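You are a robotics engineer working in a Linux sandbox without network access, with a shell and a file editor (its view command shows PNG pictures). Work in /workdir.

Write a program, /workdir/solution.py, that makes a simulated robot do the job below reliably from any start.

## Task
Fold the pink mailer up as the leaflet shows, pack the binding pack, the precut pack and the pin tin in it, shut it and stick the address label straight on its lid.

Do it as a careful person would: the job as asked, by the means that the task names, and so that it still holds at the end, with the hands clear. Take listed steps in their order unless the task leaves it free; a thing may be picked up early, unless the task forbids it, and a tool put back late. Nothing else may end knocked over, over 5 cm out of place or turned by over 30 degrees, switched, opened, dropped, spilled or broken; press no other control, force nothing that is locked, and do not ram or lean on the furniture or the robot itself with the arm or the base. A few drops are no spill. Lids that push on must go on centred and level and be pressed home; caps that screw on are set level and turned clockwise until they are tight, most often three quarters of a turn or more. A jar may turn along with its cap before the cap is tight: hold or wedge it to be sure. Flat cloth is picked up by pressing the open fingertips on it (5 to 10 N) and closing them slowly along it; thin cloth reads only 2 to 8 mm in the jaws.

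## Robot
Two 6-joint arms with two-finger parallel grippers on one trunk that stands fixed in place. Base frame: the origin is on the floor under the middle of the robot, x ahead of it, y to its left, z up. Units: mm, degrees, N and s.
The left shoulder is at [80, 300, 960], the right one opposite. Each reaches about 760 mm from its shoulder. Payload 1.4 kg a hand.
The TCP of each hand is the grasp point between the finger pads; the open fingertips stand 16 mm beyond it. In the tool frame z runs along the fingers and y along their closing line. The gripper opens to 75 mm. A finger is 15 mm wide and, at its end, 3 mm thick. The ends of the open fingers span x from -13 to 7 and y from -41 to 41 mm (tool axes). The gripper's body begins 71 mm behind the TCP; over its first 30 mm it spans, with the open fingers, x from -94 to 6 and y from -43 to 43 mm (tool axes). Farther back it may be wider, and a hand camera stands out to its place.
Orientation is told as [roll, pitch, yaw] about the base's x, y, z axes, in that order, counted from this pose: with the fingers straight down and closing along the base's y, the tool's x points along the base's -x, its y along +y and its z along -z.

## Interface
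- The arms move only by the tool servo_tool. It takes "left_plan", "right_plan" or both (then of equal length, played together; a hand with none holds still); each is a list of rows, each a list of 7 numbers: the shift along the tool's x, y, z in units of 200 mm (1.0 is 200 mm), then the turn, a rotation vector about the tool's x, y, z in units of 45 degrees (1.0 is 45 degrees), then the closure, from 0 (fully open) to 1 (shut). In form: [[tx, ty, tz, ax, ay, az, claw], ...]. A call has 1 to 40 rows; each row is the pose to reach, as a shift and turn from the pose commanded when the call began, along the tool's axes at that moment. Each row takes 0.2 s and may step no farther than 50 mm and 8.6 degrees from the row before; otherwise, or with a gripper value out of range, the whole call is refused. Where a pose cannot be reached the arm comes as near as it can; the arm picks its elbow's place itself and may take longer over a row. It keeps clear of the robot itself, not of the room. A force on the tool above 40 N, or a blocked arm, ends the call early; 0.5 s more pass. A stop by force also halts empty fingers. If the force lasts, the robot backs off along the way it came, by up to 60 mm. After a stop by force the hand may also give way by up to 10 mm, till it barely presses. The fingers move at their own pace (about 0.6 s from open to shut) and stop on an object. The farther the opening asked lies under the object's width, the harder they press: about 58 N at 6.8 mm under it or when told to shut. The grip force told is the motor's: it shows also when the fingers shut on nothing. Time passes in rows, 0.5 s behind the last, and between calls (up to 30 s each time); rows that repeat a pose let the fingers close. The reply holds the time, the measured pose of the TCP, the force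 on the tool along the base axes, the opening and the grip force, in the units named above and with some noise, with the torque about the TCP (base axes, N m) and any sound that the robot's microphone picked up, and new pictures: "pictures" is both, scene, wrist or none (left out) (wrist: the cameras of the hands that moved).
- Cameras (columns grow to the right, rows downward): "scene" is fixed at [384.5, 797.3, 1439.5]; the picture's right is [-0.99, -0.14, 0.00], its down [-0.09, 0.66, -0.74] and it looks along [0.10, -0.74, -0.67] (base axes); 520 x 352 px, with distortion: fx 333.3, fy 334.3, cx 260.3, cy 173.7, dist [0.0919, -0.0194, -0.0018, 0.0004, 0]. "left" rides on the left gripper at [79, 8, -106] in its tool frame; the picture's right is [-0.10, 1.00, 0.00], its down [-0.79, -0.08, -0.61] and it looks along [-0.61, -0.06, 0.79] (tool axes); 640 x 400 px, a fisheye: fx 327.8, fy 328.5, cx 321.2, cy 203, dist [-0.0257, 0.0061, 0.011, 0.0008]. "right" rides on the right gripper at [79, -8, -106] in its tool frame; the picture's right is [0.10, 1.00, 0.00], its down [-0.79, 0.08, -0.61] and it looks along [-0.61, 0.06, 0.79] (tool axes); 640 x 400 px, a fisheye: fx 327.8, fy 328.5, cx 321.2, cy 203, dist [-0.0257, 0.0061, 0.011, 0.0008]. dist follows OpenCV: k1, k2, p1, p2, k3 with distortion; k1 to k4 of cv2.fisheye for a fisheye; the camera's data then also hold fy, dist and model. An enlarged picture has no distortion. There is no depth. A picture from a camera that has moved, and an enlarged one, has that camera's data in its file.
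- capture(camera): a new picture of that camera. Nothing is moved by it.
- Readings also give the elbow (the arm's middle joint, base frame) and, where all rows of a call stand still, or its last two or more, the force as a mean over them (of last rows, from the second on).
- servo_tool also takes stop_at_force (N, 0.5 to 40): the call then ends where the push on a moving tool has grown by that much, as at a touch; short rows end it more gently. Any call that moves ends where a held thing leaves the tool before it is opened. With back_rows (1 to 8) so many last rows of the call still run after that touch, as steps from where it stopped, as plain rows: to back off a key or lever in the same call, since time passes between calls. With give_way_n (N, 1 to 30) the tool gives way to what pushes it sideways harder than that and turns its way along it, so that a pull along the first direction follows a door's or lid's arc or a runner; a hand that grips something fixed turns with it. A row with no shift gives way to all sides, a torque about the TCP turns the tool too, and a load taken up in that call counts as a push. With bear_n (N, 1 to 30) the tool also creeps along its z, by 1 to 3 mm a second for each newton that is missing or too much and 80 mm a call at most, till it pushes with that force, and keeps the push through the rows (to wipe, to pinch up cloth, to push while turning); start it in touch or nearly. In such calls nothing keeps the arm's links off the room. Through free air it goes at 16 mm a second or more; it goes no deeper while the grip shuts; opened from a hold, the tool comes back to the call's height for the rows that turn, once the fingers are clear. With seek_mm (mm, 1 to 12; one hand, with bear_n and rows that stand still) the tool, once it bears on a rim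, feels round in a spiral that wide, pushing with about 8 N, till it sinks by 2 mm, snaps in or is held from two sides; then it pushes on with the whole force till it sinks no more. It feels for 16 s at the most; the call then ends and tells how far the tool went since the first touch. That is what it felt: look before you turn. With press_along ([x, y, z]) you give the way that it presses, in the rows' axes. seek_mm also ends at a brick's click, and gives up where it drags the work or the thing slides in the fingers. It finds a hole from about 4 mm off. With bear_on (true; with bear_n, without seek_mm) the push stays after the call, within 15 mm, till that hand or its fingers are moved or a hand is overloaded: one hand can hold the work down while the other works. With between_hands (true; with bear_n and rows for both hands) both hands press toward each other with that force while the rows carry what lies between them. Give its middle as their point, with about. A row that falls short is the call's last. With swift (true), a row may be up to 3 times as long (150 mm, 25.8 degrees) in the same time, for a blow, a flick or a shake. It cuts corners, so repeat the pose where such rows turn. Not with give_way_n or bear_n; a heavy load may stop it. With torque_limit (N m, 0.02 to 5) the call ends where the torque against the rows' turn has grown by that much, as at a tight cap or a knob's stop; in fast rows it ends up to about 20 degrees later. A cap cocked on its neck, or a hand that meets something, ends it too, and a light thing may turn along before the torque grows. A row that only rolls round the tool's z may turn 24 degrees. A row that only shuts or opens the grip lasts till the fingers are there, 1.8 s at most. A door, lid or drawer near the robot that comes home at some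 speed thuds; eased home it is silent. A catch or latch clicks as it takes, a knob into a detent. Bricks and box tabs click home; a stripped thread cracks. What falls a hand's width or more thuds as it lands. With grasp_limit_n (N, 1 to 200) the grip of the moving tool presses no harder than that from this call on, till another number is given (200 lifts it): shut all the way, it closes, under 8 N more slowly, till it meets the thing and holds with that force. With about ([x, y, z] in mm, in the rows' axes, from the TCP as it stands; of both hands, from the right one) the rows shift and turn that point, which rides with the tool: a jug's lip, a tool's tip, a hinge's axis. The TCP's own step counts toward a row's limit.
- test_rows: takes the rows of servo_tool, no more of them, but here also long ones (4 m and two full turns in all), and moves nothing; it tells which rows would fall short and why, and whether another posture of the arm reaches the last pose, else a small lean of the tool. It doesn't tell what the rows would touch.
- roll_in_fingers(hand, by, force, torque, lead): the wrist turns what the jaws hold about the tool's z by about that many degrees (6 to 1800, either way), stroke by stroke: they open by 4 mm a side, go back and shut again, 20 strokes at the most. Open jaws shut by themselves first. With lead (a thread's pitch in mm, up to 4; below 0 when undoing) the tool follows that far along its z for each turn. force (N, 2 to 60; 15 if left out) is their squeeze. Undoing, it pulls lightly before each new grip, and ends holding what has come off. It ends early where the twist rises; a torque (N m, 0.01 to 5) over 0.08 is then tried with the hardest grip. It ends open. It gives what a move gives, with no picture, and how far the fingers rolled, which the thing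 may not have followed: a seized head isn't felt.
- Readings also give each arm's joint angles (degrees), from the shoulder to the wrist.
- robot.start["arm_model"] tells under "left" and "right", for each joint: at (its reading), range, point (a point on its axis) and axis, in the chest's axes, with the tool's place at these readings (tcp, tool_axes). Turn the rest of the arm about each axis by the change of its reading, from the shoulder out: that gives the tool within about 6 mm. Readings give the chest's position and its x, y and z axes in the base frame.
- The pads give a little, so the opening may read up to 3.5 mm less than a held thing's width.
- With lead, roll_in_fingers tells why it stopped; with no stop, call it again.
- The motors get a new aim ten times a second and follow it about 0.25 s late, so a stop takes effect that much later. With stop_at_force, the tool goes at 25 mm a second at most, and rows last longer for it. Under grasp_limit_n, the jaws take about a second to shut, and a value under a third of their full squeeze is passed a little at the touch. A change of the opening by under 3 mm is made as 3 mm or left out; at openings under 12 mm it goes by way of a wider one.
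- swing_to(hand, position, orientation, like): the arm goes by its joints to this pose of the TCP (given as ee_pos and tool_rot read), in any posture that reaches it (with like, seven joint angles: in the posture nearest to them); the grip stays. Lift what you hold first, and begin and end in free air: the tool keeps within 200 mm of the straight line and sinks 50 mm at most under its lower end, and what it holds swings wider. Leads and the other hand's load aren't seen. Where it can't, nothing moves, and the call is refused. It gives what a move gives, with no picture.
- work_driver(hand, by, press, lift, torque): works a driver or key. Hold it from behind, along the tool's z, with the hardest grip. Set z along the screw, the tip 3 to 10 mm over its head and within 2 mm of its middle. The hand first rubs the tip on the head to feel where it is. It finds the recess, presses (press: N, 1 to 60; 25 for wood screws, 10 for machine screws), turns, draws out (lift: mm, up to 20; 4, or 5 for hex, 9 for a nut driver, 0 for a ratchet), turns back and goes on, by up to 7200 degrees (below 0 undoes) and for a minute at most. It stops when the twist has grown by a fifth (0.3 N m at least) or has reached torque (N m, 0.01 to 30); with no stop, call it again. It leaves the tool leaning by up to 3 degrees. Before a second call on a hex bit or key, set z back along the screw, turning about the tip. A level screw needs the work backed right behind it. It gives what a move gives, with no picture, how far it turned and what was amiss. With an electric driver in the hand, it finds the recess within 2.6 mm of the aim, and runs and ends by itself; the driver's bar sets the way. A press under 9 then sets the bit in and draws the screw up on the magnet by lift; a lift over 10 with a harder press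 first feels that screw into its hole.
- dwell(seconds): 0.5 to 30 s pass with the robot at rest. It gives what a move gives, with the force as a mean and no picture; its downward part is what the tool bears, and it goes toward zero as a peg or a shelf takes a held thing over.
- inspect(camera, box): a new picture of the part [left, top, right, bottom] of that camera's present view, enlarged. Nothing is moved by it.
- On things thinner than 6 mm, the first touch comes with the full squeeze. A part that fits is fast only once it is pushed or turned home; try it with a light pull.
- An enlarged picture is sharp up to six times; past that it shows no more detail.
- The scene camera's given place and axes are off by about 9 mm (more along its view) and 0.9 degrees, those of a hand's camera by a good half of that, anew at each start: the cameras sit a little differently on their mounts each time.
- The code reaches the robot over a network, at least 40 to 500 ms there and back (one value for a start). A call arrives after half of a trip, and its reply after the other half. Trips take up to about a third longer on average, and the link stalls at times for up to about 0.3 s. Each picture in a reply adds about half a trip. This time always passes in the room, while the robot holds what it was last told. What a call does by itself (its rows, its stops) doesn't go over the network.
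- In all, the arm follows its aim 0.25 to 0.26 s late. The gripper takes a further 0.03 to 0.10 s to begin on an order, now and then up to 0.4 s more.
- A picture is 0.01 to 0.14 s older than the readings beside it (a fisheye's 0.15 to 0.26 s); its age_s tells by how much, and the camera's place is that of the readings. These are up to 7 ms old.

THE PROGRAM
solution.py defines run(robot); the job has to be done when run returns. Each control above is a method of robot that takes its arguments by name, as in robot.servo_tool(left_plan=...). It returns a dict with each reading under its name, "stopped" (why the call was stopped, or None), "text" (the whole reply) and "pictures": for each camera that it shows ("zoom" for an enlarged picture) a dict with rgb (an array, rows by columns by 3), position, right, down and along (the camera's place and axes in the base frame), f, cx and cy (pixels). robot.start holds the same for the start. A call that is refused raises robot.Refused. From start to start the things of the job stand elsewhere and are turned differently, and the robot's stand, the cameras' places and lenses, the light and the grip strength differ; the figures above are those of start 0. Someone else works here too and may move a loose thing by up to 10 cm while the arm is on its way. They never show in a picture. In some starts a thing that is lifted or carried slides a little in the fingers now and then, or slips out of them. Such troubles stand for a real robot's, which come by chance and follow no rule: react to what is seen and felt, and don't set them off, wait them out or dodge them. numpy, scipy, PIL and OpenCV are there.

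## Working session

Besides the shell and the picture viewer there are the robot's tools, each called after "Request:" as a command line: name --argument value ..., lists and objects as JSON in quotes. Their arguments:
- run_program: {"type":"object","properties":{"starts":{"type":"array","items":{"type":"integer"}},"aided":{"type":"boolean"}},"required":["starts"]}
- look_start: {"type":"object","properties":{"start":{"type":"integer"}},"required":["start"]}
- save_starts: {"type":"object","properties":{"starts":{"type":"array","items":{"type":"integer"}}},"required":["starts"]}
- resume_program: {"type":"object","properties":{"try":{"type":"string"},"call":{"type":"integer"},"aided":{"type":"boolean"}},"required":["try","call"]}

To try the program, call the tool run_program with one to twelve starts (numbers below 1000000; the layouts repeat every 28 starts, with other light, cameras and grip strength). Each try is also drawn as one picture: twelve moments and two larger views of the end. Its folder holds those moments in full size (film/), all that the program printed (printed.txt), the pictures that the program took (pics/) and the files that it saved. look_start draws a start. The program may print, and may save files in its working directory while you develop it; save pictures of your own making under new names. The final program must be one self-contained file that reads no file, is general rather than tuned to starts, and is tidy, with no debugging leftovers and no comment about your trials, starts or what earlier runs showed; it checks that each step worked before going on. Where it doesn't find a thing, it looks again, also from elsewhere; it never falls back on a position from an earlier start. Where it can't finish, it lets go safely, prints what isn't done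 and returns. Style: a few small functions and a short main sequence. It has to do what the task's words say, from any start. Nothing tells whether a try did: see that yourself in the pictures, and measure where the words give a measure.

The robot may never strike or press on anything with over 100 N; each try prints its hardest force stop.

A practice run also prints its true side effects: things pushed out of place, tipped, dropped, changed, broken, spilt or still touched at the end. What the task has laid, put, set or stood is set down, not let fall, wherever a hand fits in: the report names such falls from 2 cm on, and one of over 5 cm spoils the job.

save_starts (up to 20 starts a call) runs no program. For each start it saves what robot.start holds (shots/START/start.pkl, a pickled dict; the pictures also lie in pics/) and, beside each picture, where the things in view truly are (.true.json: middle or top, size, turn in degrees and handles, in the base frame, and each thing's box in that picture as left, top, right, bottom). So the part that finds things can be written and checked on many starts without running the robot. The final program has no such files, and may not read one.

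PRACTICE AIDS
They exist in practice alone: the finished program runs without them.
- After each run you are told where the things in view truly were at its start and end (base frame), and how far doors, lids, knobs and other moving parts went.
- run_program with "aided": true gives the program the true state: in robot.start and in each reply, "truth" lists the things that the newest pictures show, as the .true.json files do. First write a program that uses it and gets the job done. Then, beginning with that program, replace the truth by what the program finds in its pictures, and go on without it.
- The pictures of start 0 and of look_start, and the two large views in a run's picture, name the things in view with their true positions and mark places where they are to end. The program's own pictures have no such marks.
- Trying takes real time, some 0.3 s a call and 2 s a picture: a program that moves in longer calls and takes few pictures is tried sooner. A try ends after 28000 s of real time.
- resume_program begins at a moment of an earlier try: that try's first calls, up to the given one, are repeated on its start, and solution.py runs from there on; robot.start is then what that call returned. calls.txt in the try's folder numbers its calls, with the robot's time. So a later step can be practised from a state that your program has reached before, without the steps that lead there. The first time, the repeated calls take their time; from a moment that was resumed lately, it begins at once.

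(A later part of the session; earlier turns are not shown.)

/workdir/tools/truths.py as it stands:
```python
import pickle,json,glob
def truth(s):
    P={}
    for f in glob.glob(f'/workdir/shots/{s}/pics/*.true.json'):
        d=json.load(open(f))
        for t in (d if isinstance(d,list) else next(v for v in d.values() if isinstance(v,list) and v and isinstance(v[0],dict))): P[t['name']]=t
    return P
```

```bash
cd /workdir && cat final/l_walls.py final/z_main.py
```

```text
# ---------------------------------------------------------------- holding the mailer

def approach(hand, T, gap, load=0):
    """Goes to a pose in the mailer's frame and looks from there; follows the mailer if it has been moved."""
    for _ in range(3):
        hand.travel(hand.rig.box.M @ T, gap, load)
        views = look(hand.rig, hand)
        if norm(change(hand.target(), hand.rig.box.M @ T)) < 25:
            return views
    raise Failed('the mailer does not stay in its place')


def holds(hand, name):
    return hand.hold is not None and hand.hold[0] == name


def take_hold(hand, name, grip, gap=30, way=60, thickness=1.4):
    """Takes hold of the mailer; grip gives the tool's pose in the mailer's frame for the creases' angles."""
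    box = hand.rig.box
    if holds(hand, name):
        return
    release(hand)
    approach(hand, backed(grip(box.angles), way), gap)
    hand.reach(backed(box.M @ grip(box.angles), way - 20), 3)
    hand.reach(box.M @ grip(box.angles))
    if not 0.5 * thickness < hand.pinch(25) < thickness + 2:
        raise Failed(f'the {hand.name} hand missed the {name}')
    hand.hold, hand.grip = (name, gap, way), inv(box.M) @ hand.target()


def release(hand):
    if hand.hold:
        (_, gap, way), hand.hold, T = hand.hold, None, hand.rig.box.M @ hand.grip
        hand.move(T, (T, gap), hold=2)
        hand.move(backed(T, way), step=20)


def carry(hand, goal):
    """Slides the held mailer to another place."""
    box = hand.rig.box
    if norm(change(box.M, goal)) > 10:
        path = drag_path(hand.rig, goal, hand.rig.loose_packs())
        hand.move(*lifted(path[2::2] @ hand.grip, 3), goal @ hand.grip, hold=1)
        box.M = goal


def bear(hand, force):
    """Presses the held mailer on the table."""
    hand.move(hand.loaded(hand.rig.box.M @ hand.grip, -force * UP), step=10, hold=1)


def sweep(first, last, step):
    return np.linspace(first, last, int(abs(last - first) / step) + 2)


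def check(box, name, low, high):
    if not low <= box.angles[name] <= high:
        raise Failed(f'the {name} crease stands at {box.angles[name]:.0f} degrees')


# ---------------------------------------------------------------- the front and back walls

def tipping(rig):
    """Where the left hand presses on the overhanging corner, and the attitude that keeps it clear of the stand."""
    corner = apply(inv(rig.bench.frame) @ rig.box.M, CORNER)
    corner[0] = max(corner[0], -20)
    corner, attitudes = apply(rig.bench.frame, corner), lean(*grid(range(180, 226, 15), (10, 20, 30), (60, 75, 90)).T)
    scores = np.min([ease(rig.left, at(corner + height * UP, attitudes), 0, rig.things()) for height in (40, -20)], 0)
    return corner, attitudes[(np.minimum(scores, 1.5) - attitudes[:, 2, 2]).argmax()]


def tip_blank(rig, corner, attitude):
    """Presses the overhanging corner down until the front wall is off the table; returns the blank's pose then."""
    left, M, push = rig.left, rig.box.M, None
    sagging = {'left outer': -6, 'left top': -11, 'left inner': -11}
    left.reach(at(corner + 8 * UP, attitude))
    for first, last in ((0, 32), (37, 44)):
        turns = rig.bench.frame @ pose(R=rot(Y, -sweep(first, last, 9))) @ inv(rig.bench.frame)
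        push = left.steer([(at(p, attitude), 0, XYZ) for p in apply(turns, corner)], push=push, limit=5, within=2.5, hold=1)
        guesses = [M @ pose(-7 * X) @ about(220 * X, Y, roll) @ about(290 * Y, X, -pitch) for roll in (1, 3) for pitch in (2, 5)]
        views = [scene_view(rig, rig.box.points()), hand_view(rig.right)]
        seen = max((Estimate(views, guess, rig.box.angles | sagging, (10, 10, 10, 4, 4, 4), dict.fromkeys(sagging, 4), 20)
                    for guess in guesses), key=lambda e: e.seen)
        note_tip(rig, M, seen)
        if seen.agreement > 0.3 and apply(seen.M, FRONT.point(61, 0))[2] > TABLE + (16 if first else 24):
            return seen.M
    raise Failed('the blank did not tip')


def get_under_front(rig):
    """Slips the right hand's fingers under the front wall while the left hand tips the blank."""
    left, right, box = rig.left, rig.right, rig.box
    drag_to_edge(rig)
    left.rest()
    right.travel(box.M @ under_front(-45, 30), 0)
    left.travel(lifted(at(*tipping(rig)), 40), 0)
    look(rig, left, right)
    if overhanging(rig.bench, box.M) < 0:
        raise Failed('the blank has been moved')
    corner, attitude = tipping(rig)
    raised = tip_blank(rig, corner, attitude)
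    M = lying(*raised[:2, 3], yaw_of(raised))
    right.reach(M @ under_front(-20))
    right.reach(M @ under_front(20))
    right.reach(M @ under_front(20, 18))
    left.move(at(corner, attitude), at(corner + 50 * UP, attitude), step=5)
    box.M = between(box.M, M, 0.5)
    box.expect({'front': 20}, 8)


def fold_front(rig):
    left, right, box = rig.left, rig.right, rig.box
    look(rig)
    if box.angles['front'] < 13:
        get_under_front(rig)
    else:
        start = front_stop(box.angles['front'], min(0.4 * box.angles['front'], 25))[0]
        approach(right, pose((0, -45, 15)) @ start, 0)
        right.move(box.M @ pose(-30 * Y) @ start, box.M @ start, step=10)
    left.travel(lifted(box.M @ FLOOR_PRESS, 60), 0)
    left.move(box.M @ FLOOR_PRESS, left.loaded(box.M @ FLOOR_PRESS, -22 * UP), step=10, hold=1)
    look(rig, left, right)
    check(box, 'front', 10, 100)
    stops = [front_stop(angle) for angle in sweep(box.angles['front'], 142, 13)]
    box.expect({'front': 45}, 20)
    right.steer(stops, box.M, limit=8, within=5)
    note_peak(rig)
    rig.wait(30)
    right.move(*[box.M @ front_stop(angle)[0] for angle in sweep(130, 70, 12)], box.M @ front_stop(70, 25)[0], step=15)
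    left.move(box.M @ FLOOR_PRESS, lifted(box.M @ FLOOR_PRESS, 90), step=15)
    box.expect({'front': 82}, 8)
    look(rig, left, right)
    check(box, 'front', 68, 100)
    left.rest()


def take_front(rig, name, grip):
    """Takes hold of the front wall as it leans, and sets it upright."""
    right, box = rig.right, rig.box

    def leaning(angles):
        return about(FRONT.origin, X, 88 - angles['front']) @ grip

    if not holds(right, name):
        release(right)
        box.expect({'front': min(box.angles['front'], 84)}, 7)
        take_hold(right, name, leaning)
        right.grip = about(FRONT.origin, X, box.angles['front'] - 88) @ right.grip
        right.move(box.M @ right.grip)
    box.expect({'front': 88}, 3)


def hold_front(rig, place):
    """Has the right hand hold the front wall, with the mailer at one of its places."""
    right = rig.right
    if not right.hold and ease(right, rig.box.M @ FRONT_GRIP, 30, rig.things(rig.box)) < 0.6:
        take_front(rig, 'middle of the front wall', FIRST_GRIP)
        carry(right, rig.places['regrip'])
    take_front(rig, 'front wall', FRONT_GRIP)
    carry(right, place)


def take_lid(rig):
    """Tips the blank by its front wall, takes the lid's corner and lays the floor down again."""
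    left, right, box = rig.left, rig.right, rig.box
    back, lid = box.angles['back'], box.angles['lid']
    share = np.clip(1 - back / 20, 0, 1)
    held, raised = box.M @ hanging(share)
    left.travel(lifted(backed(raised @ lid_grip(back, lid), 90), 60 * share), 55)
    right.move(held @ right.grip, step=10, hold=2)
    left.reach(backed(raised @ lid_grip(back, lid), 90), 3)
    note_tip(rig, raised, None)
    left.reach(raised @ lid_grip(back, lid))
    if not 0.7 < left.pinch(58) < 3.5:
        raise Failed('the left hand missed the lid')
    ts = np.linspace(0.1, 1, 10)
    lowered = [box.M @ tipped(1, 16 * share * (1 - t * t), 5 * share * (1 - t)) for t in ts]
    rig.move({left: [M @ lid_grip(back + 35 * share * t, lid + 5 * share * t) for M, t in zip(lowered, ts)],
              right: [M @ right.grip for M in lowered]})


def fold_back(rig):
    left, right, box = rig.left, rig.right, rig.box
    if box.angles['back'] >= 85:
        return
    hold_front(rig, rig.places['back'])
    look(rig)
    take_lid(rig)
    bear(right, 12)
    keys = [key for key in BACK_FOLD if key[0] > box.angles['back']]
    box.expect({'back': 45, 'lid': -20}, 20)
    left.steer([(lid_grip(*key), 0, [Y, UP]) for key in keys], box.M, limit=13, within=5)
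    note_peak(rig)
    rig.wait(30)
    left.steer([(lid_grip(*key), 0, [Y, UP]) for key in ((150, -72), (130, -56), (110, -40), (97, -25))], box.M, limit=10, within=6)
    T = box.M @ lid_grip(92, -30)
    left.move(T, (T, 50), hold=2)
    left.move(backed(T, 100))
    box.expect({'back': 90, 'lid': -40}, 8)
    box.expect({'left back ear': -25, 'right back ear': -25}, 12)
    look(rig, left)
    check(box, 'back', 85, 104)


# ---------------------------------------------------------------- the ears and the side walls

def push_ear(hand, wall, peak):
    rig, box, name = hand.rig, hand.rig.box, f'{hand.name} {wall} ear'

    def stop(angle):
        return ear_stop(hand.side, wall, box.angles, angle)

    first = box.angles[name]
    entry = box.M @ ear_entry(hand.side, wall, box.angles, first)
    hand.travel(entry[0], 0)
    hand.move(*entry[1:], step=20, hold=1)
    if norm(apply(hand.pose(), TIP) - apply(entry[-1], TIP)) > 14:
        raise Failed(f'the way to the {name} is blocked')
    stops, leave = [stop(angle) for angle in (*sweep(first, peak, 17), peak)], [stop(a)[0] for a in (peak - 30, 100, 65)]
    box.expect({name: 45}, 25)
    hand.steer(stops, box.M)
    note_peak(rig)
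    rig.wait(30)
    hand.move(*box.M @ leave, backed(box.M @ leave[-1], 70))
    box.expect({name: 86}, 30)
    box.expect({wall: box.angles[wall]}, 4)
    look(rig, hand)


def fold_ear(hand, wall):
    box, name, peak = hand.rig.box, f'{hand.name} {wall} ear', 150
    for _ in range(4):
        if box.angles[name] < 84:
            push_ear(hand, wall, peak)
            peak = min(peak + np.clip((89 - box.angles[name]) / 0.6, 6, 18), 178)
    check(box, name, 80, 108)


def get_under_side(hand):
    """Slips the fingers under the flat side wall while the other hand tips the mailer; returns the keys that follow."""
    rig, box, side, holder = hand.rig, hand.rig.box, hand.side, hand.other
    hand.travel(lifted(box.M @ beside_wall(side, 150, 12), 80), 0)
    hand.move(box.M @ beside_wall(side, 150, 12), step=20)
    holder.move(box.M @ tipped(side, 8, 2, 150 if side > 0 else 93) @ holder.grip, step=10, hold=2)
    hand.move(box.M @ beside_wall(side, 107, 6), step=15)
    rig.move({hand: [box.M @ roll_stop(side, *key)[0] for key in ROLL_KEYS[:2]],
              holder: [box.M @ holder.grip, holder.loaded(box.M @ holder.grip, -8 * UP)]}, step=10)
    return ROLL_KEYS[2:]


def get_over_side(hand, outer, inner):
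    """Brings the open fingers over a side wall that has sprung back half way; returns the keys that follow."""
    first = (outer, inner - 20, 40, min(105 - outer, 50), 25, 60, 1.5)
    T, gap, _ = roll_stop(hand.side, *first)
    hand.travel(backed(hand.rig.box.M @ T, 70), gap)
    hand.move(hand.rig.box.M @ T, step=15)
    return np.vstack([first, ROLL_KEYS[ROLL_KEYS[:, 1] > np.clip(inner + 40, 80, 160)]])


def lock_side(hand):
    """Squeezes the rolled wall and draws it down until its tabs click into the floor."""
    rig, M, side = hand.rig, hand.rig.box.M, hand.side
    hand.move((M @ wall_grip(side, 14), 0), hold=6, grasp_limit_n=30)
    for force in (8, 12, 15):
        if 'click' not in rig.heard:
            hand.move(hand.loaded(M @ wall_grip(side, 12), -force * UP), step=4, hold=3, grasp_limit_n=5)
    hand.move(M @ wall_grip(side, 10), (M @ wall_grip(side, 10), 22), hold=1)
    hand.move(lifted(M @ wall_grip(side), 65), step=15)


def fold_side(hand):
    rig, box, side = hand.rig, hand.rig.box, hand.side
    creases = [side_name(side) + part for part in ('outer', 'top', 'inner')]
    outer, top, inner = map(box.angles.get, creases)
    keys = get_under_side(hand) if outer < 25 else get_over_side(hand, outer, top + inner)
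    note_peak(rig)
    stops = [roll_stop(side, *key) for a, b in zip(keys, keys[1:]) for key in np.linspace(a, b, 5)[1:]]
    box.expect(dict(zip(creases, (52, 45, 45))), 15)
    rig.heard = ''
    hand.steer(stops, box.M, step=12)
    note_peak(rig)
    if norm(change(hand.pose(), box.M @ stops[-1][0])[:3]) > 22:
        raise Failed(f'the {hand.name} wall did not roll over')
    lock_side(hand)
    if 'click' not in rig.heard:
        look(rig, hand)
        check(box, creases[0], 80, 100)


def bear_on_wall(hand, press, force):
    """Presses on the top of a side wall; returns the poses that lead off it."""
    approach(hand, backed(press, 45), 0)
    T = hand.rig.box.M @ press
    hand.reach(lifted(T, 6), 1.5)
    hand.move(T, hand.loaded(T, -force * UP), step=6, hold=3)
    return [T, backed(T, 45)]


def build_side(rig, side):
    """Folds one side's ears in and rolls its wall over them, while the other hand holds the mailer."""
    hand, box, name = rig.hand(side), rig.box, side_name(side)
    if side > 0:
        hold_front(rig, rig.places['left'])
    else:
        hold_wall(rig.left, rig.places['right'])
    bear(hand.other, 8)
    look(rig, hand)
    if box.angles[name + 'outer'] < 75:
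        fold_ear(hand, 'front')
        fold_ear(hand, 'back')
        fold_side(hand)
    creases = [name + part for part in ('outer', 'top', 'inner', 'front ear', 'back ear')]
    box.expect(dict.fromkeys(['front', 'back', *creases], 90), 2)
    for force in (18, 28):
        if 'click' not in rig.heard:
            hand.move(*bear_on_wall(hand, wall_press(side), force), step=10)
    look(rig, hand)
    check(box, name + 'outer', 82, 98)
    if 'click' not in rig.heard:
        raise Failed(f'the {name}wall did not click home')
    box.lock(creases + ['front', 'back'] * (side < 0))


def hold_wall(hand, place):
    """Has a hand hold its locked side wall, with the mailer at a place."""
    take_hold(hand, 'side wall', lambda angles: wall_grip(hand.side), 28, 65, 6)
    release(hand.other)
    hand.other.rest()
    carry(hand, place)


# ---------------------------------------------------------------- the job

def let_go(rig):
    """Sets down what the hands carry, opens them, draws them back from whatever they touch and takes them to their rests."""
    for hand in rig.hands:
        with contextlib.suppress(Failed):
            if hand.load and hand.opening() > 0.2:
                hand.load()
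        T, hand.hold, hand.load = hand.pose(), None, None
        with contextlib.suppress(Failed):
            hand.move(T, (T, min(hand.opening() + 15, 75)), hold=2)
            hand.move(*[P for P in (backed(T, 30), lifted(backed(T, 60), 20)) if ease(hand, P, 0, NOTHING) > 0.3] or [T])
        hand.settle()
    for hand in rig.hands:
        with contextlib.suppress(Failed):
            hand.rest()


def look_anew(rig):
    """Finds out how the mailer lies after a mishap."""
    try:
        look(rig)
    except Failed:
        rig.box.M = find_mailer(rig, rig.box.angles, 0.55)
        look(rig)


def attempt(rig, step, *arguments, tries=4):
    """Does a step, and does it anew if it fails."""
    for count in range(tries):
        try:
            if count and rig.bench:
                look_anew(rig)
            return step(rig, *arguments)
        except (Failed, rig.robot.Refused, ValueError) as trouble:
            print(trouble)
            let_go(rig)
    raise Failed(f'{step.__name__} failed {tries} times')


def job(rig):
    return [('find the mailer', calibrate),
            ('find the packs', plan),
            *[(f'move the {pack.name} aside', move_aside, pack) for pack in rig.packs],
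            ('raise the front wall', fold_front),
            ('raise the back wall', fold_back),
            ('build the left wall', build_side, 1),
            ('build the right wall', build_side, -1),
            *[(f'pack the {pack.name}', stow, pack) for pack in rig.packs],
            ('fold the tuck', fold_tuck),
            ('fold the right wing', fold_right_wing),
            ('make room for the left wing', hold_lid, -8, 'shutting'),
            ('fold the left wing', fold_left_wing),
            ('shut the lid', shut),
            ('stick the label on', stick_label),
            ('press the label down', smooth_label),
            ('check lid and label', check_label)]


def run(robot):
    rig = Rig(robot)
    steps = job(rig)
    with contextlib.suppress(Failed):
        while steps:
            attempt(rig, *steps[0][1:])
            del steps[0]
    let_go(rig)
    print('Not done: ' + ', '.join(step[0] for step in steps) if steps else 'The mailer is packed, shut and labelled.')
```

```bash
cd /workdir && cat final/m_lid.py final/n_label.py final/dev.py; cat tools/b.sh; cat /tmp/e4.py; cat /tmp/e5.py
```

```text
# ---------------------------------------------------------------- packing

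def misplaced(rig, name):
    stage = STAGES[name]
    return stage.ease(rig, rig.box.M) < min(0.6 * stage.ease(rig, rig.places[name]), 0.5)


def place_box(rig):
    """Has the open box stand free where it can be packed."""
    look(rig)
    if misplaced(rig, 'packing'):
        hold_wall(rig.left, rig.places['packing'])
    release(rig.left)


def lies_in_box(hand, pack):
    views = approach(hand, lifted(slot(pack), 100), hand.gap)
    inside = apply(hand.rig.box.M, level(np.arange(-84, 85, 2), np.arange(-54, 55, 2), 16))
    return max(view.plan(pack.shows(view), inside).mean() for view in views) > 0.03


def stow(rig, pack):
    """Puts a pack into its slot in the box."""
    hand = rig.hand(pack.side)
    place_box(rig)
    hand.other.rest()
    if pack.T is None:
        if lies_in_box(hand, pack):
            return
        find_pack(rig, pack)
    if packing_ease(rig, pack, pack.T) < 0.2:
        park(rig, pack, rig.box.points())
        hand.other.rest()
    grasp = max(grasps(pack.across, [pack.rake]), key=lambda G: grasp_ease(hand, pack, pack.T, G))
    pick(hand, pack, grasp)
    approach(hand, lifted(slot(pack), 95), 0, 45)
    put(hand, pack, grasp, rig.box.M @ slot(pack) @ inv(grasp), lifted)
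    if not lies_in_box(hand, pack):
        raise Failed(f'the {pack.name} is not in the box')


# ---------------------------------------------------------------- the lid

def hold_lid(rig, lid, stage):
    """Has the left hand hold the lid, across its flat wing, at this angle, with the box where a stage needs it."""
    left, box = rig.left, rig.box
    if not left.hold:
        rig.right.rest()
        if box.angles['lid'] < -20:
            place_box(rig)
        take_hold(left, 'lid', lambda angles: lid_clamp(angles['lid']), 40, 90)
    left.move(*[box.M @ lid_clamp(angle) for angle in sweep(box.angles['lid'], lid, 8)], step=15, hold=1)
    left.grip = lid_clamp(lid)
    box.expect({'lid': lid}, 4)
    if misplaced(rig, stage):
        rig.right.rest()
        carry(left, rig.places[stage])
    left.reach(box.M @ left.grip, 3)


def wrap_flap(hand, name, peak):
    """Pushes a flap of the lid round with one finger, and pinches it over against the other."""
    rig, box, holder = hand.rig, hand.rig.box, hand.other
    approach(hand, *flap_entry(name, box.angles)[0])
    angles, held = box.angles, inv(holder.pose()) @ box.M
    hand.move(*[(box.M @ T, gap) for T, gap in flap_entry(name, angles)], step=20)
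    box.expect({name: 45}, 25)
    stops = [flap_stop(name, angles, a, np.interp(a, (peak - 35, peak - 5), (26, 0))) for a in sweep(angles[name], peak, 15)]
    hand.steer(stops, lambda: holder.pose() @ held, limit=5, within=5)
    note_peak(rig)
    rig.wait(30)
    leave = [(box.M @ T, gap) for T, gap, _ in (flap_stop(name, angles, share * peak) for share in (0.86, 0.7, 0.52))]
    hand.move(*leave, (backed(leave[-1][0], 45), 74), step=15)
    box.expect({name: 0.6 * peak}, 8)
    box.expect({'lid': angles['lid']}, 4)
    look(rig, hand)


def fold_flap(hand, name, wanted):
    box, peak = hand.rig.box, wanted / 0.6
    for _ in range(4):
        if box.angles[name] < wanted - 6:
            wrap_flap(hand, name, peak)
            peak = min(peak + np.clip((wanted - box.angles[name]) / 0.6, 5, 15), 175)
    check(box, name, wanted - 8, 115)


def fold_tuck(rig):
    hold_lid(rig, 15, 'packing')
    fold_flap(rig.right, 'tuck', 70)


def fold_right_wing(rig):
    hold_lid(rig, -8, 'packing')
    fold_flap(rig.right, 'right wing', 92)


def fold_left_wing(rig):
    look(rig)
    take_hold(rig.right, 'tuck', lambda angles: tuck_clamp(angles['lid'], angles['tuck']), 40, 55)
    release(rig.left)
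    fold_flap(rig.left, 'left wing', 92)


def hook_lid(rig):
    """Pinches the tuck in against the lid, and leads it down behind the front wall, while the left hand holds the box."""
    left, right, box = rig.left, rig.right, rig.box
    off = bear_on_wall(left, CLEAR_OF_WING, 10)
    T, gap, _ = hook_stop(box.angles['lid'], box.angles['tuck'], 18, 6)
    approach(right, backed(T, 25), gap)
    lid, tuck = box.angles['lid'], box.angles['tuck']
    T, gap, _ = hook_stop(lid, tuck, 18, 6)
    right.move((box.M @ T, gap), step=15, hold=1)
    pinched = np.clip(52, lid, lid + 22)
    stops = [hook_stop(lid + (pinched - lid) * t * t, tuck + (119 - tuck) * min(1.3 * t, 1), 18 - 22 * t)
             for t in (0.25, 0.45, 0.62, 0.8, 1)]
    stops += [hook_stop(angle, 119, np.interp(angle, (40, 65), (-4, 0))) for angle in sweep(pinched, 72, 9)[1:]]
    box.expect({'lid': 45}, 25)
    right.steer(stops, box.M, limit=3, within=3, step=8)
    note_peak(rig)
    left.move(*off, step=10)


def shut(rig):
    right, box = rig.right, rig.box
    rig.left.rest()
    release(right)
    box.expect({'lid': box.angles['lid']}, 8)
    look(rig, right)
    if box.angles['lid'] < 70:
        hook_lid(rig)
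    else:
        approach(right, lifted(lid_press(73)[0], 20), 40)
    pad, T = finger(-27), box.M @ lid_press(90)[0]
    right.steer([lid_press(angle) for angle in (73, 75, 78, 83, 90)], box.M, limit=3, within=3, point=pad, step=8)
    for force in (4, 8, 14):
        right.move(right.loaded(T, -force * UP, pad), hold=2)
    right.move(T, lifted(T, 90), step=15)
    box.expect({'lid': 90, 'tuck': 90}, 4)
    rig.wait(10)
    if not is_shut(rig):
        raise Failed(f"the lid stands at {box.angles['lid']:.0f} degrees")


def is_shut(rig):
    rig.rest()
    rig.box.expect({'lid': rig.box.angles['lid']}, 8)
    look(rig)
    return 85 < rig.box.angles['lid'] < 98


# ---------------------------------------------------------------- the label

def label_pattern(height, band, front):
    """Points in a band about the label's outline, from a place near its front on: weighted up inside, down outside."""
    step = band / 3
    points = grid(np.arange(-54 + step / 2, 54, step), np.arange(69 - step / 2, front, -step), [height])
    outside = (abs(points[:, :2]) - (30, 45)).max(1)
    points, inside = points[abs(outside) < band], outside[abs(outside) < band] < 0
    return points, np.where(inside, 1 / inside.sum(), -1 / (~inside).sum())


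def whiteness(view, height):
    """What sets the label off from the dark feeder, or from the pink lid."""
    return np.clip((view.light / view.bright - 0.5) / 0.3 if height == FEEDER else 1 - view.pink / (2 * PINK), 0, 1)


def fit_label(view, L, height):
    """The pose near L of the label at this height, and how well its edges stand out there."""
    image, front = whiteness(view, height), -15 if height == FEEDER else -69
    for band, span in ((18, 24), (9, 8), (4.5, 3), (4.5, 1)):
        L, score = search_near([view], [image], *label_pattern(height, band, front), L, span, 0.6 * span)
    return L, score


def label_roll(hand, L):
    """The roll of the hand with which the label is best taken."""
    return max((90, -90), key=lambda roll: min(hand.solve(lifted(L, FEEDER) @ label_grasp(roll))[1], 12))


def search_label(view, places, yaws):
    return search([view], [whiteness(view, FEEDER)], *label_pattern(FEEDER, 24, -15), places, yaws)[0]


def find_label(rig):
    """Looks for the label on its feeder, and makes sure of it from near by."""
    right = rig.right
    for view in overviews(rig):
        L = search_label(view, grid(range(380, 800, 12), range(-560, 100, 12)), range(-150, -29, 10))
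        for _ in range(3):
            T = backed(lifted(L, FEEDER) @ at(0 * UP, lean(90, 42, label_roll(right, L))), 115)
            if right.solve(T)[1] < 0:
                break
            right.travel(T, 75)
            near, guess = hand_view(right), L
            L = search_label(near, L[:2, 3] + grid(*[range(-110, 111, 10)] * 2), yaw_of(L) + np.arange(-30, 31, 10))
            L, score = fit_label(near, L, FEEDER)
            note_label(rig, L, score)
            if score > 0.65 and norm(change(guess, L)) < 30:
                return L
    raise Failed('the label was not found')


def take_label(rig):
    """Peels the label off by its free end; returns the roll that the hand holds it with."""
    right, L = rig.right, find_label(rig)
    roll = label_roll(right, L)

    def beside(back, height=0):
        return L @ pose((0, -back, FEEDER + height)) @ label_grasp(roll)

    right.travel(beside(35, 45), 75)
    L, score = fit_label(hand_view(right), L, FEEDER)
    note_label(rig, L, score)
    if score < 0.45:
        raise Failed('the label has been moved')
    right.move((beside(35), 26), step=15)
    right.reach(beside(35))
    right.reach(beside(0))
    if right.pinch(25) < 0.2:
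        raise Failed('the label is not between the fingers')
    right.load = functools.partial(lay_label, right, lifted(L, FEEDER), roll)
    right.move(beside(4, 10), beside(10, 25), beside(20, 60), step=6, careful=True)
    return roll


def lay_label(hand, place, roll):
    """Lays the held label down, its far end first."""
    hand.travel(place @ label_stop(roll, 70), load=70)
    hand.load = None
    for height in (55, 42, 35, 27, 20, 13):
        hand.reach(place @ label_stop(roll, height))
        note_label(hand.rig)


def press_label(hand, u, v):
    T = hand.rig.box.M @ label_press(u, v)
    hand.move(lifted(T, 20), T, hand.loaded(T, -6 * UP), step=10, hold=2)
    return [T, lifted(T, 20)]


def stick_label(rig):
    """Lays the label on the lid, where the left hand holds it down while the right one lets go."""
    left, right, box = rig.left, rig.right, rig.box
    rig.rest()
    if fit_label(look(rig)[0], box.M, LID)[1] > 0.4:
        return
    roll = take_label(rig)
    left.travel(backed(box.M @ label_press(0, 25), 130), 75)
    approach(right, lifted(label_stop(roll, 85), LID), 0, 70)
    look(rig, left)
    if right.opening() < 0.2:
        raise Failed('the label has slipped out')
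    lay_label(right, lifted(box.M, LID), roll)
    left.travel(lifted(box.M @ label_press(0, 25), 40), 0)
    off = press_label(left, 0, 25)
    T = right.target()
    right.set_gap(6, hold=3)
    right.move(*[pose(box.M[:3, :3] @ way) @ T for way in ((0, -22, 0), (30, -28, 10), (80, -28, 27))], step=6)
    right.rest()
    left.move(*off, step=10)


def smooth_label(rig):
    approach(rig.left, lifted(label_press(18, 32), 50), 0)
    for u, v in ((18, 32), (-18, 32), (-18, 0), (0, 0), (18, 0), (18, -32), (-18, -32), (0, -35)):
        rig.left.move(*press_label(rig.left, u, v), step=10)


def check_label(rig):
    box = rig.box
    if not is_shut(rig):
        shut(rig)
    L, score = fit_label(scene_view(rig, box.points()), box.M, LID)
    u, v, *_, turn = change(box.M, L)
    note_label(rig, L, score)
    if score < 0.4:
        raise Failed('the label is not seen on the lid')
    if abs(turn) > 5 or abs(u) > 20 or abs(v) > 12:
        raise Failed(f'the label sits {np.hypot(u, v):.0f} mm off the middle and {abs(turn):.0f} degrees askew')

# ======== development harness (not part of the final program) ========
import resource, sys, builtins, pickle, glob, time, traceback, os, json
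np.set_printoptions(precision=1, suppress=True, linewidth=220)
LOGF = None
def say(*a):
    global LOGF
    LOGF = LOGF or open('out.txt', 'w')
    builtins.print(*a, file=LOGF, flush=True)

TNAMES = {'front wall': 'front', 'back wall': 'back', 'tuck flap': 'tuck', 'lid': 'lid'}
for s_ in ('left', 'right'):
    TNAMES.update({s_ + ' outer wall': s_ + ' outer', s_ + ' wall top': s_ + ' top', s_ + ' inner wall': s_ + ' inner', s_ + ' front ear': s_ + ' front ear', s_ + ' back ear': s_ + ' back ear', s_ + ' lid wing': s_ + ' wing'})

class Dev:
    n = 0; truth = {}; fresh = {}; log = []; rig = None; looks = []

_call = Rig.call
def dev_call(self, tool, **kw):
    Dev.n += 1; Dev.rig = self
    if Dev.n > 1500: raise RuntimeError('too many calls')
    r = _call(self, tool, **kw)
    for t in r.get('truth') or []:
        k = t['name'].replace('pink mailer ', ''); Dev.truth[k] = t; Dev.fresh[k] = Dev.n
    odd = {k: r[k] for k in r if r[k] is not None and (k in ('heard', 'stopped') or 'out of reach' in k or 'leant' in k)}
    if odd: say(f'   [{Dev.n}] ***', str(odd)[:200])
    Dev.log.append((Dev.n, tool, {k: v for k, v in kw.items() if 'plan' not in k}, {k: v for k, v in r.items() if k not in ('pictures', 'text')}, {h.name: (h.aim.copy(), h.gap) for h in self.hands}))
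    return r
Rig.call = dev_call

_photograph = photograph
def photograph(rig, camera, reply):
    v = _photograph(rig, camera, reply)
    v.note = dict(n=Dev.n, camera=camera, T=v.T.copy(), tint=rig.tints[camera], hands=[(h.joints(), h.opening()) for h in rig.hands])
    return v

def true_box():
    m = Dev.truth.get('pink mailer')
    if not m: return None, {}
    return lying(*m['centre'][:2], m['yaw']), {TNAMES[k]: t['now'] for k, t in Dev.truth.items() if k in TNAMES}

def off(M, T): return vec(*(M[:2, 3] - T[:2, 3]), wrapped(yaw_of(M) - yaw_of(T)))

def print(*a): say(f'   [{Dev.n}] !!!', *a)
def short(k): return ''.join(w[0] for w in k.split()) if ' ' in k else k
def report(rig, tag=''):
    M, A = true_box(); m = Dev.truth['pink mailer']
    say(f'[{Dev.n}] {tag} true', np.int32([*m['centre'], m['yaw'], m['tilt']]), 'off', off(rig.box.M, M), ' '.join(f'{short(k)}={v:.0f}' + (f'({rig.box.angles[k]:.0f})' if abs(rig.box.angles[k] - v) > 3 else '') for k, v in A.items() if abs(v - rig.box.angles[k]) > 3 or abs(v) > 2.5 and (abs(v - 90) > 3.5 or k.split()[-1] in ('wing', 'tuck', 'lid'))))
def peek(rig, tag=''):
    scene_view(rig, rig.box.points()); report(rig, 'peek ' + tag)
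_look = look
def look(rig, *a, **k):
    try:
        return _look(rig, *a, **k)
    except Failed:
        report(rig, 'LOOK FAILED'); raise
def note_look(rig, seen): report(rig, f'look {seen.seen}/{seen.agreement:.2f}')

def note_peak(rig):
    import inspect; peek(rig, inspect.stack()[1].function)
def note_label(rig, L=None, score=0):
    if L is None: hand_view(rig.left)
    t = Dev.truth['address label']; M = true_box()[0]
    say(f'[{Dev.n}] label', t['centre'], t['yaw'], 'tilt', t['tilt'], 'in box', apply(inv(M), t['centre']), wrapped(t['yaw'] - yaw_of(M)).round(1), *([] if L is None else ['off', off(L, lying(*t['centre'][:2], t['yaw'])), f'{score:.2f}']), 'gap', rig.right.opening())
def true_pose():
    M, A = true_box(); F = folded(A); names = [k for k in TNAMES if Dev.fresh.get(k, -9) >= Dev.n - 3 and 'wing' not in k and 'ear' not in k]
    def middle(k): o = np.array(PANELS[k][3]); return vec(*(o.min(0) + o.max(0)) / 2, 1)
    P = np.array([(0, 0, 1)] + [apply(F[NAMES.index(TNAMES[k])], middle(TNAMES[k])) for k in names]); Q = np.array([Dev.truth[k]['centre'] for k in ['pink mailer'] + names])
    return M @ nudge(least_squares(lambda x: (apply(M @ nudge(x), P) - Q).ravel(), np.zeros(6)).x)
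def note_tip(rig, guess, seen):
    if seen is None:
        hand_view(rig.left); scene_view(rig); return report(rig, f'hang {change(guess, true_pose())}')
    T = true_pose()
    report(rig, f'tip {seen.seen}/{seen.agreement:.2f} seen {change(guess, seen.M)} true {change(guess, T)} front z {apply(seen.M, FRONT.point(61, 0))[2] - TABLE:.0f} ({apply(T, FRONT.point(61, 0))[2] - TABLE:.0f})')

class Pickler(pickle.Pickler):
    def persistent_id(self, o):
        if o is Dev.rig.robot: return 'robot'
        if isinstance(o, (type, type(say))) and globals().get(o.__name__) is o and o.__module__ == say.__module__: return o.__name__
class Unpickler(pickle.Unpickler):
    def persistent_load(self, k): return self.robot if k == 'robot' else globals()[k]

def checkpoint(rig, k):
    rig.reply = {a: b for a, b in rig.reply.items() if a != 'pictures'}
    with open(f'state{Dev.n}.pkl', 'wb') as f: Pickler(f).dump((rig, k, Dev.n, Dev.truth, Dev.fresh))
    with open('states.txt', 'a') as f: builtins.print(Dev.n, *signature(rig.reply), file=f)

def signature(r): return np.r_[r['time_s'], r['left_ee_pos'], r['right_ee_pos']]
def state_for(start):
    found = [(round(norm(row[1:] - signature(start)) / 3), -int(f.split('/')[-2][:3]), f.replace('states.txt', f'state{int(row[0])}.pkl'))
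             for f in glob.glob('/workdir/runs/*/states.txt') for row in np.loadtxt(f, ndmin=2)]
    say('resumed', min(found)); return min(found)[2]

def run(robot):
    t0 = time.process_time(); first = 0
    if robot.start['time_s'] > 5:
        f = state_for(robot.start); u = Unpickler(open(f, 'rb')); u.robot = robot
        rig, first, Dev.n, Dev.truth, Dev.fresh = u.load()
        if int(f.split('/')[-2][:3]) <= 68 and first > 2: first += 2
        if int(f.split('/')[-2][:3]) <= 70 and first > 14: first += 1
        upgrade(rig); patch(rig)
    else:
        rig = Rig(robot)
    Dev.rig = rig
    for t in robot.start.get('truth') or []: Dev.truth[t['name'].replace('pink mailer ', '')] = t
    try:
        for k, (name, *step) in enumerate(job(rig)):
            if k < first: continue
            attempt(rig, *step, tries=TRIES)
            say(f'== {k} {name} done: call {Dev.n} t={rig.reply["time_s"]:.0f} cpu={time.process_time() - t0:.0f} mem={resource.getrusage(0).ru_maxrss // 1024}')
            checkpoint(rig, k + 1)
            if k == UNTIL: break
        else: let_go(rig); peek(rig, 'END')
    except Exception as e:
        say(f'== FAILED in {name} at call {Dev.n}:', repr(e), [f'{f.name}:{f.lineno}' for f in traceback.extract_tb(e.__traceback__)][1:])
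    finally:
        pickle.dump((Dev.log, Dev.looks), open('log.pkl', 'wb'))

RESUME = UNTIL = None
def patch(rig): pass
def upgrade(rig):
    if rig.box and not hasattr(rig.box, 'free'):
        rig.box.free = NAMES[1:]
        for side in ('left ', 'right '):
            if rig.box.angles[side + 'inner'] > 75: rig.box.lock([side + p for p in ('outer', 'top', 'inner', 'front ear', 'back ear')] + ['front', 'back'] * (side == 'right '))
    if 'lid' in rig.places: rig.places['packing'] = rig.places['shutting'] = rig.places.pop('lid')
    if rig.places and 'regrip' not in rig.places: rig.places['regrip'] = STAGES['regrip'].place(rig)
    for h in rig.hands: h.home = at((70, 540 * h.side, 955), lean(88 * h.side, 0))
_put = put
def put(hand, pack, grasp, T, height):
    _put(hand, pack, grasp, T, height)
    hand_view(hand); t = Dev.truth[pack.name]
    say(f'[{Dev.n}] put', pack.name, hand.name, np.int32([*T[:2, 3], yaw_of(T)]), 'true', t['centre'], t['tilt'], 'in box', apply(inv(true_box()[0]), t['centre']))
_plan = plan
def plan(rig):
    _plan(rig); say(rig.bench.edge, rig.bench.end, [(k, np.int32([*M[:2,3],yaw_of(M)]).tolist(), round(float(STAGES[k].ease(rig,M)),1)) for k,M in rig.places.items()])
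TRIES = 3
def print(*a):
    e = sys.exc_info()[1]
    say(f'   [{Dev.n}] !!!', *a, [f'{f.name}:{f.lineno}' for f in traceback.extract_tb(e.__traceback__)][1:] if e else '')
_drag_to_edge = drag_to_edge
#!/bin/bash
# dev build: final parts + harness + overrides
cd /workdir; cat final/[a-z]_*.py final/dev.py "$@" > solution.py; python3 -m pyflakes solution.py 2>/dev/null | head; python3 -c "import solution"
exec(open('/workdir/tools/off.py').read())
rig=state(71,11,149)[0]; pack=rig.packs[0]; ims=[]
for n,cam,v,r in shots(71,11,rig,168,200):
    if n not in (169,170,189,193): continue
    m=pack.shows(v); im=v.rgb.copy(); im[m>.5]=(0,255,0)
    ims.append(tagged(im[::-1,::-1].copy() if v.fisheye else im,n))
    points = level(*(np.arange(c - s, c + s, CELL) for c, s in zip((490, 60), (290, 570))), TABLE + 14)
    share=cv2.blur(v.plan(m,points),(17,17)); print(n,share.max(),points.reshape(-1,3)[share.argmax()],pack.find([v],(490, 60), (290, 570)),pack.find([v],(680, -340), (60, 60)), rig.tints[cam])
sheet(ims,2)
exec(open('/workdir/tools/feed.py').read())
from multiprocessing import Pool
R=fed()
for s in (0,3,7,8,11,9,26,18,21,22,24,27): R[s]=state(71,s,states(71,s)[1])[0]
st=STAGES['packing']; print(len(st.pairs))
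st.pairs[7]=(backed(lid_clamp(-42),90),None)
def one(s):
    rig=R[s]; M=st.place(rig)
    return f"{s:2d} {np.int32([*M[:2,3],yaw_of(M)]).tolist()} {st.ease(rig,M):.1f} {ez(rig,M,st.pairs)}"
with Pool(2) as p:
    for o in p.map(one,sorted(R)): print(o[:260])
```

```bash
cd /workdir && cat tools/off.py tools/feed.py tools/rigs.py; ls runs | tail -5; ls runs/071* | head -20
```

```text
# offline helpers: rebuild rigs / views from a run folder
import sys; sys.path.insert(0,'/workdir')
import solution as S
from solution import *
print=builtins.print
from PIL import Image
exec(open('/workdir/tools/truths.py').read())
np.set_printoptions(precision=2,suppress=True,linewidth=200)
def rdir(run,start): return f'/workdir/runs/{run:03d}_start{start}'
def pic(d,n):
    log=pickle.load(open(d+'/log.pkl','rb'))[0]; ns=[e[0] for e in log if e[1] in('capture','inspect')]
    fs=sorted(glob.glob(f'{d}/pics/*.png'),key=lambda f:int(os.path.basename(f).split('_')[0]))
    f=fs[ns.index(n)-len(ns)]
    p=json.load(open(f[:-4]+'.json')); p['rgb']=np.array(Image.open(f).convert('RGB'))
    return p
def fresh_rig(start):
    class R: pass
    R.start=pickle.load(open(f'/workdir/shots/{start}/start.pkl','rb'))
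    return Rig(R)
def state(run,start,n):
    u=Unpickler(open(f'{rdir(run,start)}/state{n}.pkl','rb')); u.robot=None
    s=u.load(); upgrade(s[0]); return s
def shots(run,start,rig,lo=0,hi=1e9):
    d=rdir(run,start); log=pickle.load(open(d+'/log.pkl','rb'))[0]
    for n,tool,kw,r,aims in log:
        if 'left_ee_pos' in r: rig.reply=r
        if tool in('capture','inspect') and lo<=n<=hi:
            yield n,kw['camera'],S._photograph(rig,kw['camera'],{'pictures':{'p':pic(d,n)}}),r
def overlay(v,edges=None,scale=1):
    im=v.rgb.copy(); im[v.open<.5]=im[v.open<.5]*.6+(0,0,70)
    im=cv2.resize(im,None,fx=scale,fy=scale)
    if edges is not None and len(edges.index):
        for p,f,o in zip(v.project(edges.points),edges.found,edges.outer):
            cv2.circle(im,np.int32((p+.5)*scale).tolist(),1,((0,255,0) if o else (0,255,255)) if f else ((255,0,0) if o else (255,160,0)),-1)
    return im[::-1,::-1].copy() if v.fisheye else im
def sheet(ims,cols,scale=1,name='a'):
    ims=[cv2.resize(i,None,fx=scale,fy=scale,interpolation=cv2.INTER_AREA) for i in ims]
    h=max(i.shape[0] for i in ims);w=max(i.shape[1] for i in ims)
    M=np.zeros((h*((len(ims)+cols-1)//cols),w*min(cols,len(ims)),3),np.uint8)
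    for k,i in enumerate(ims): M[k//cols*h:k//cols*h+i.shape[0],k%cols*w:k%cols*w+i.shape[1]]=i
    Image.fromarray(M).save(f'/workdir/view/{name}.png')
def tagged(im,t):
    cv2.putText(im,str(t),(3,16),0,.55,(255,255,0),2); return im
def states(run,s): return sorted(int(f.split('state')[1][:-4]) for f in glob.glob(rdir(run,s)+'/state*.pkl'))
def px(p): return np.int32(np.c_[(650-p[...,1].ravel()),(900-p[...,0].ravel())]*0.37)
def dots(im,p,c):
    for a in px(p): cv2.circle(im,a.tolist(),1,c,-1)
def hand_cloud(gap=0):
    P=[]
    for z in np.arange(18,-52,-3.):
        lo=np.interp(-z,(-18,35,48),(-5,-55,-94)); th=np.interp(-z,(-18,4,28,50),(3,6.5,14,22))
        P+=[(x,s*(gap/2+y),z) for x in np.linspace(lo,7,int((7-lo)/8)+2) for y in (0,th if True else 0) for s in (1,-1)]
    P+=[(x,y,z) for x in np.linspace(-96,6,10) for y in np.linspace(-43,43,7) for z in (-58,-82)]
    P+=[(-44+28*cos(a),28*sin(a),z) for a in range(0,360,30) for z in (-90,-110,-130,-150,-180)]
    P+=[(x,y,z) for x in (64,79,94) for y in (-20,0,20) for z in (-100,-130)]+[(x,0,-110) for x in (0,20,40)]
    return np.array(P)
exec(open('/workdir/tools/rigs.py').read())
def fed():
    """planned rigs with the true feeder added"""
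    out={}
    for s,(run,n,L,E) in sorted(pickle.load(open('/tmp/lab.pkl','rb')).items()):
        rig=state(run,s,n)[0]; rig.bench.add_feeder(L); rig.L=L; out[s]=rig
    return out
exec(open('/workdir/tools/off.py').read())
def planned():
    """start -> rig just after planning, from the newest run that has it"""
    out={}
    for d in sorted(glob.glob('/workdir/runs/0[6-9]*_start*')+glob.glob('/workdir/runs/1*_start*')):
        run=int(d.split('/')[-1][:3]); st=int(d.split('start')[1])
        if run<67 or not os.path.exists(d+'/out.txt'): continue
        for line in open(d+'/out.txt'):
            if line.startswith('== 1 '): out[st]=(run,int(line.split('call ')[1].split()[0]))
    return {st:state(run,st,n)[0] for st,(run,n) in sorted(out.items())}
def ez(rig,M,pairs):
    out=[]; things=cKDTree(rig.bench.points())
    for pair in pairs:
        poses=[(h,M@T) for h,T in zip(rig.hands,pair) if T is not None]
        s=[]
        for h,T in poses:
            q,m=h.solve(T); _,room,st=h.room(q,30,things); s.append(f'{h.name[0]}{m:.0f}/{min(st,99):.0f}'+(f'/t{room:.0f}' if room<20 else ''))
        if len(poses)==2: s.append(f'g{arm_gap(*(h.shapes(h.solve(T)[0]) for h,T in poses)):.0f}')
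        out.append(' '.join(s))
    return ' | '.join(out)
def top(rig,Ms=(),angles=FLAT):
    im=np.full((300,480,3),40,np.uint8)
    dots(im,apply(rig.bench.frame,grid([0],np.arange(-600,rig.bench.end,5),[0])),(200,200,200))
    dots(im,apply(rig.bench.frame,grid(np.arange(0,600,5),[rig.bench.end],[0])),(120,120,120))
    dots(im,rig.bench.feet,(0,200,200))
    for p in rig.loose_packs(): dots(im,p.points(),(255,255,0))
    dots(im,apply(rig.box.M,RIM[::2]),(120,80,80))
    for M,c in zip(Ms,((255,100,100),(100,255,100),(100,100,255),(255,100,255),(255,255,255))): dots(im,apply(M,placed(folded(angles),RIM_PANEL,RIM)[::2]),c)
    return im
071_start27
071_start3
071_start7
071_start8
071_start9
runs/071_start0:
calls.txt
film
film.png
log.pkl
out.txt
pics
printed.txt
solution.py
state109.pkl
state147.pkl
state184.pkl
state206.pkl
state226.pkl
state372.pkl
state456.pkl
state540.pkl
state638.pkl
state677.pkl
state707.pkl
```

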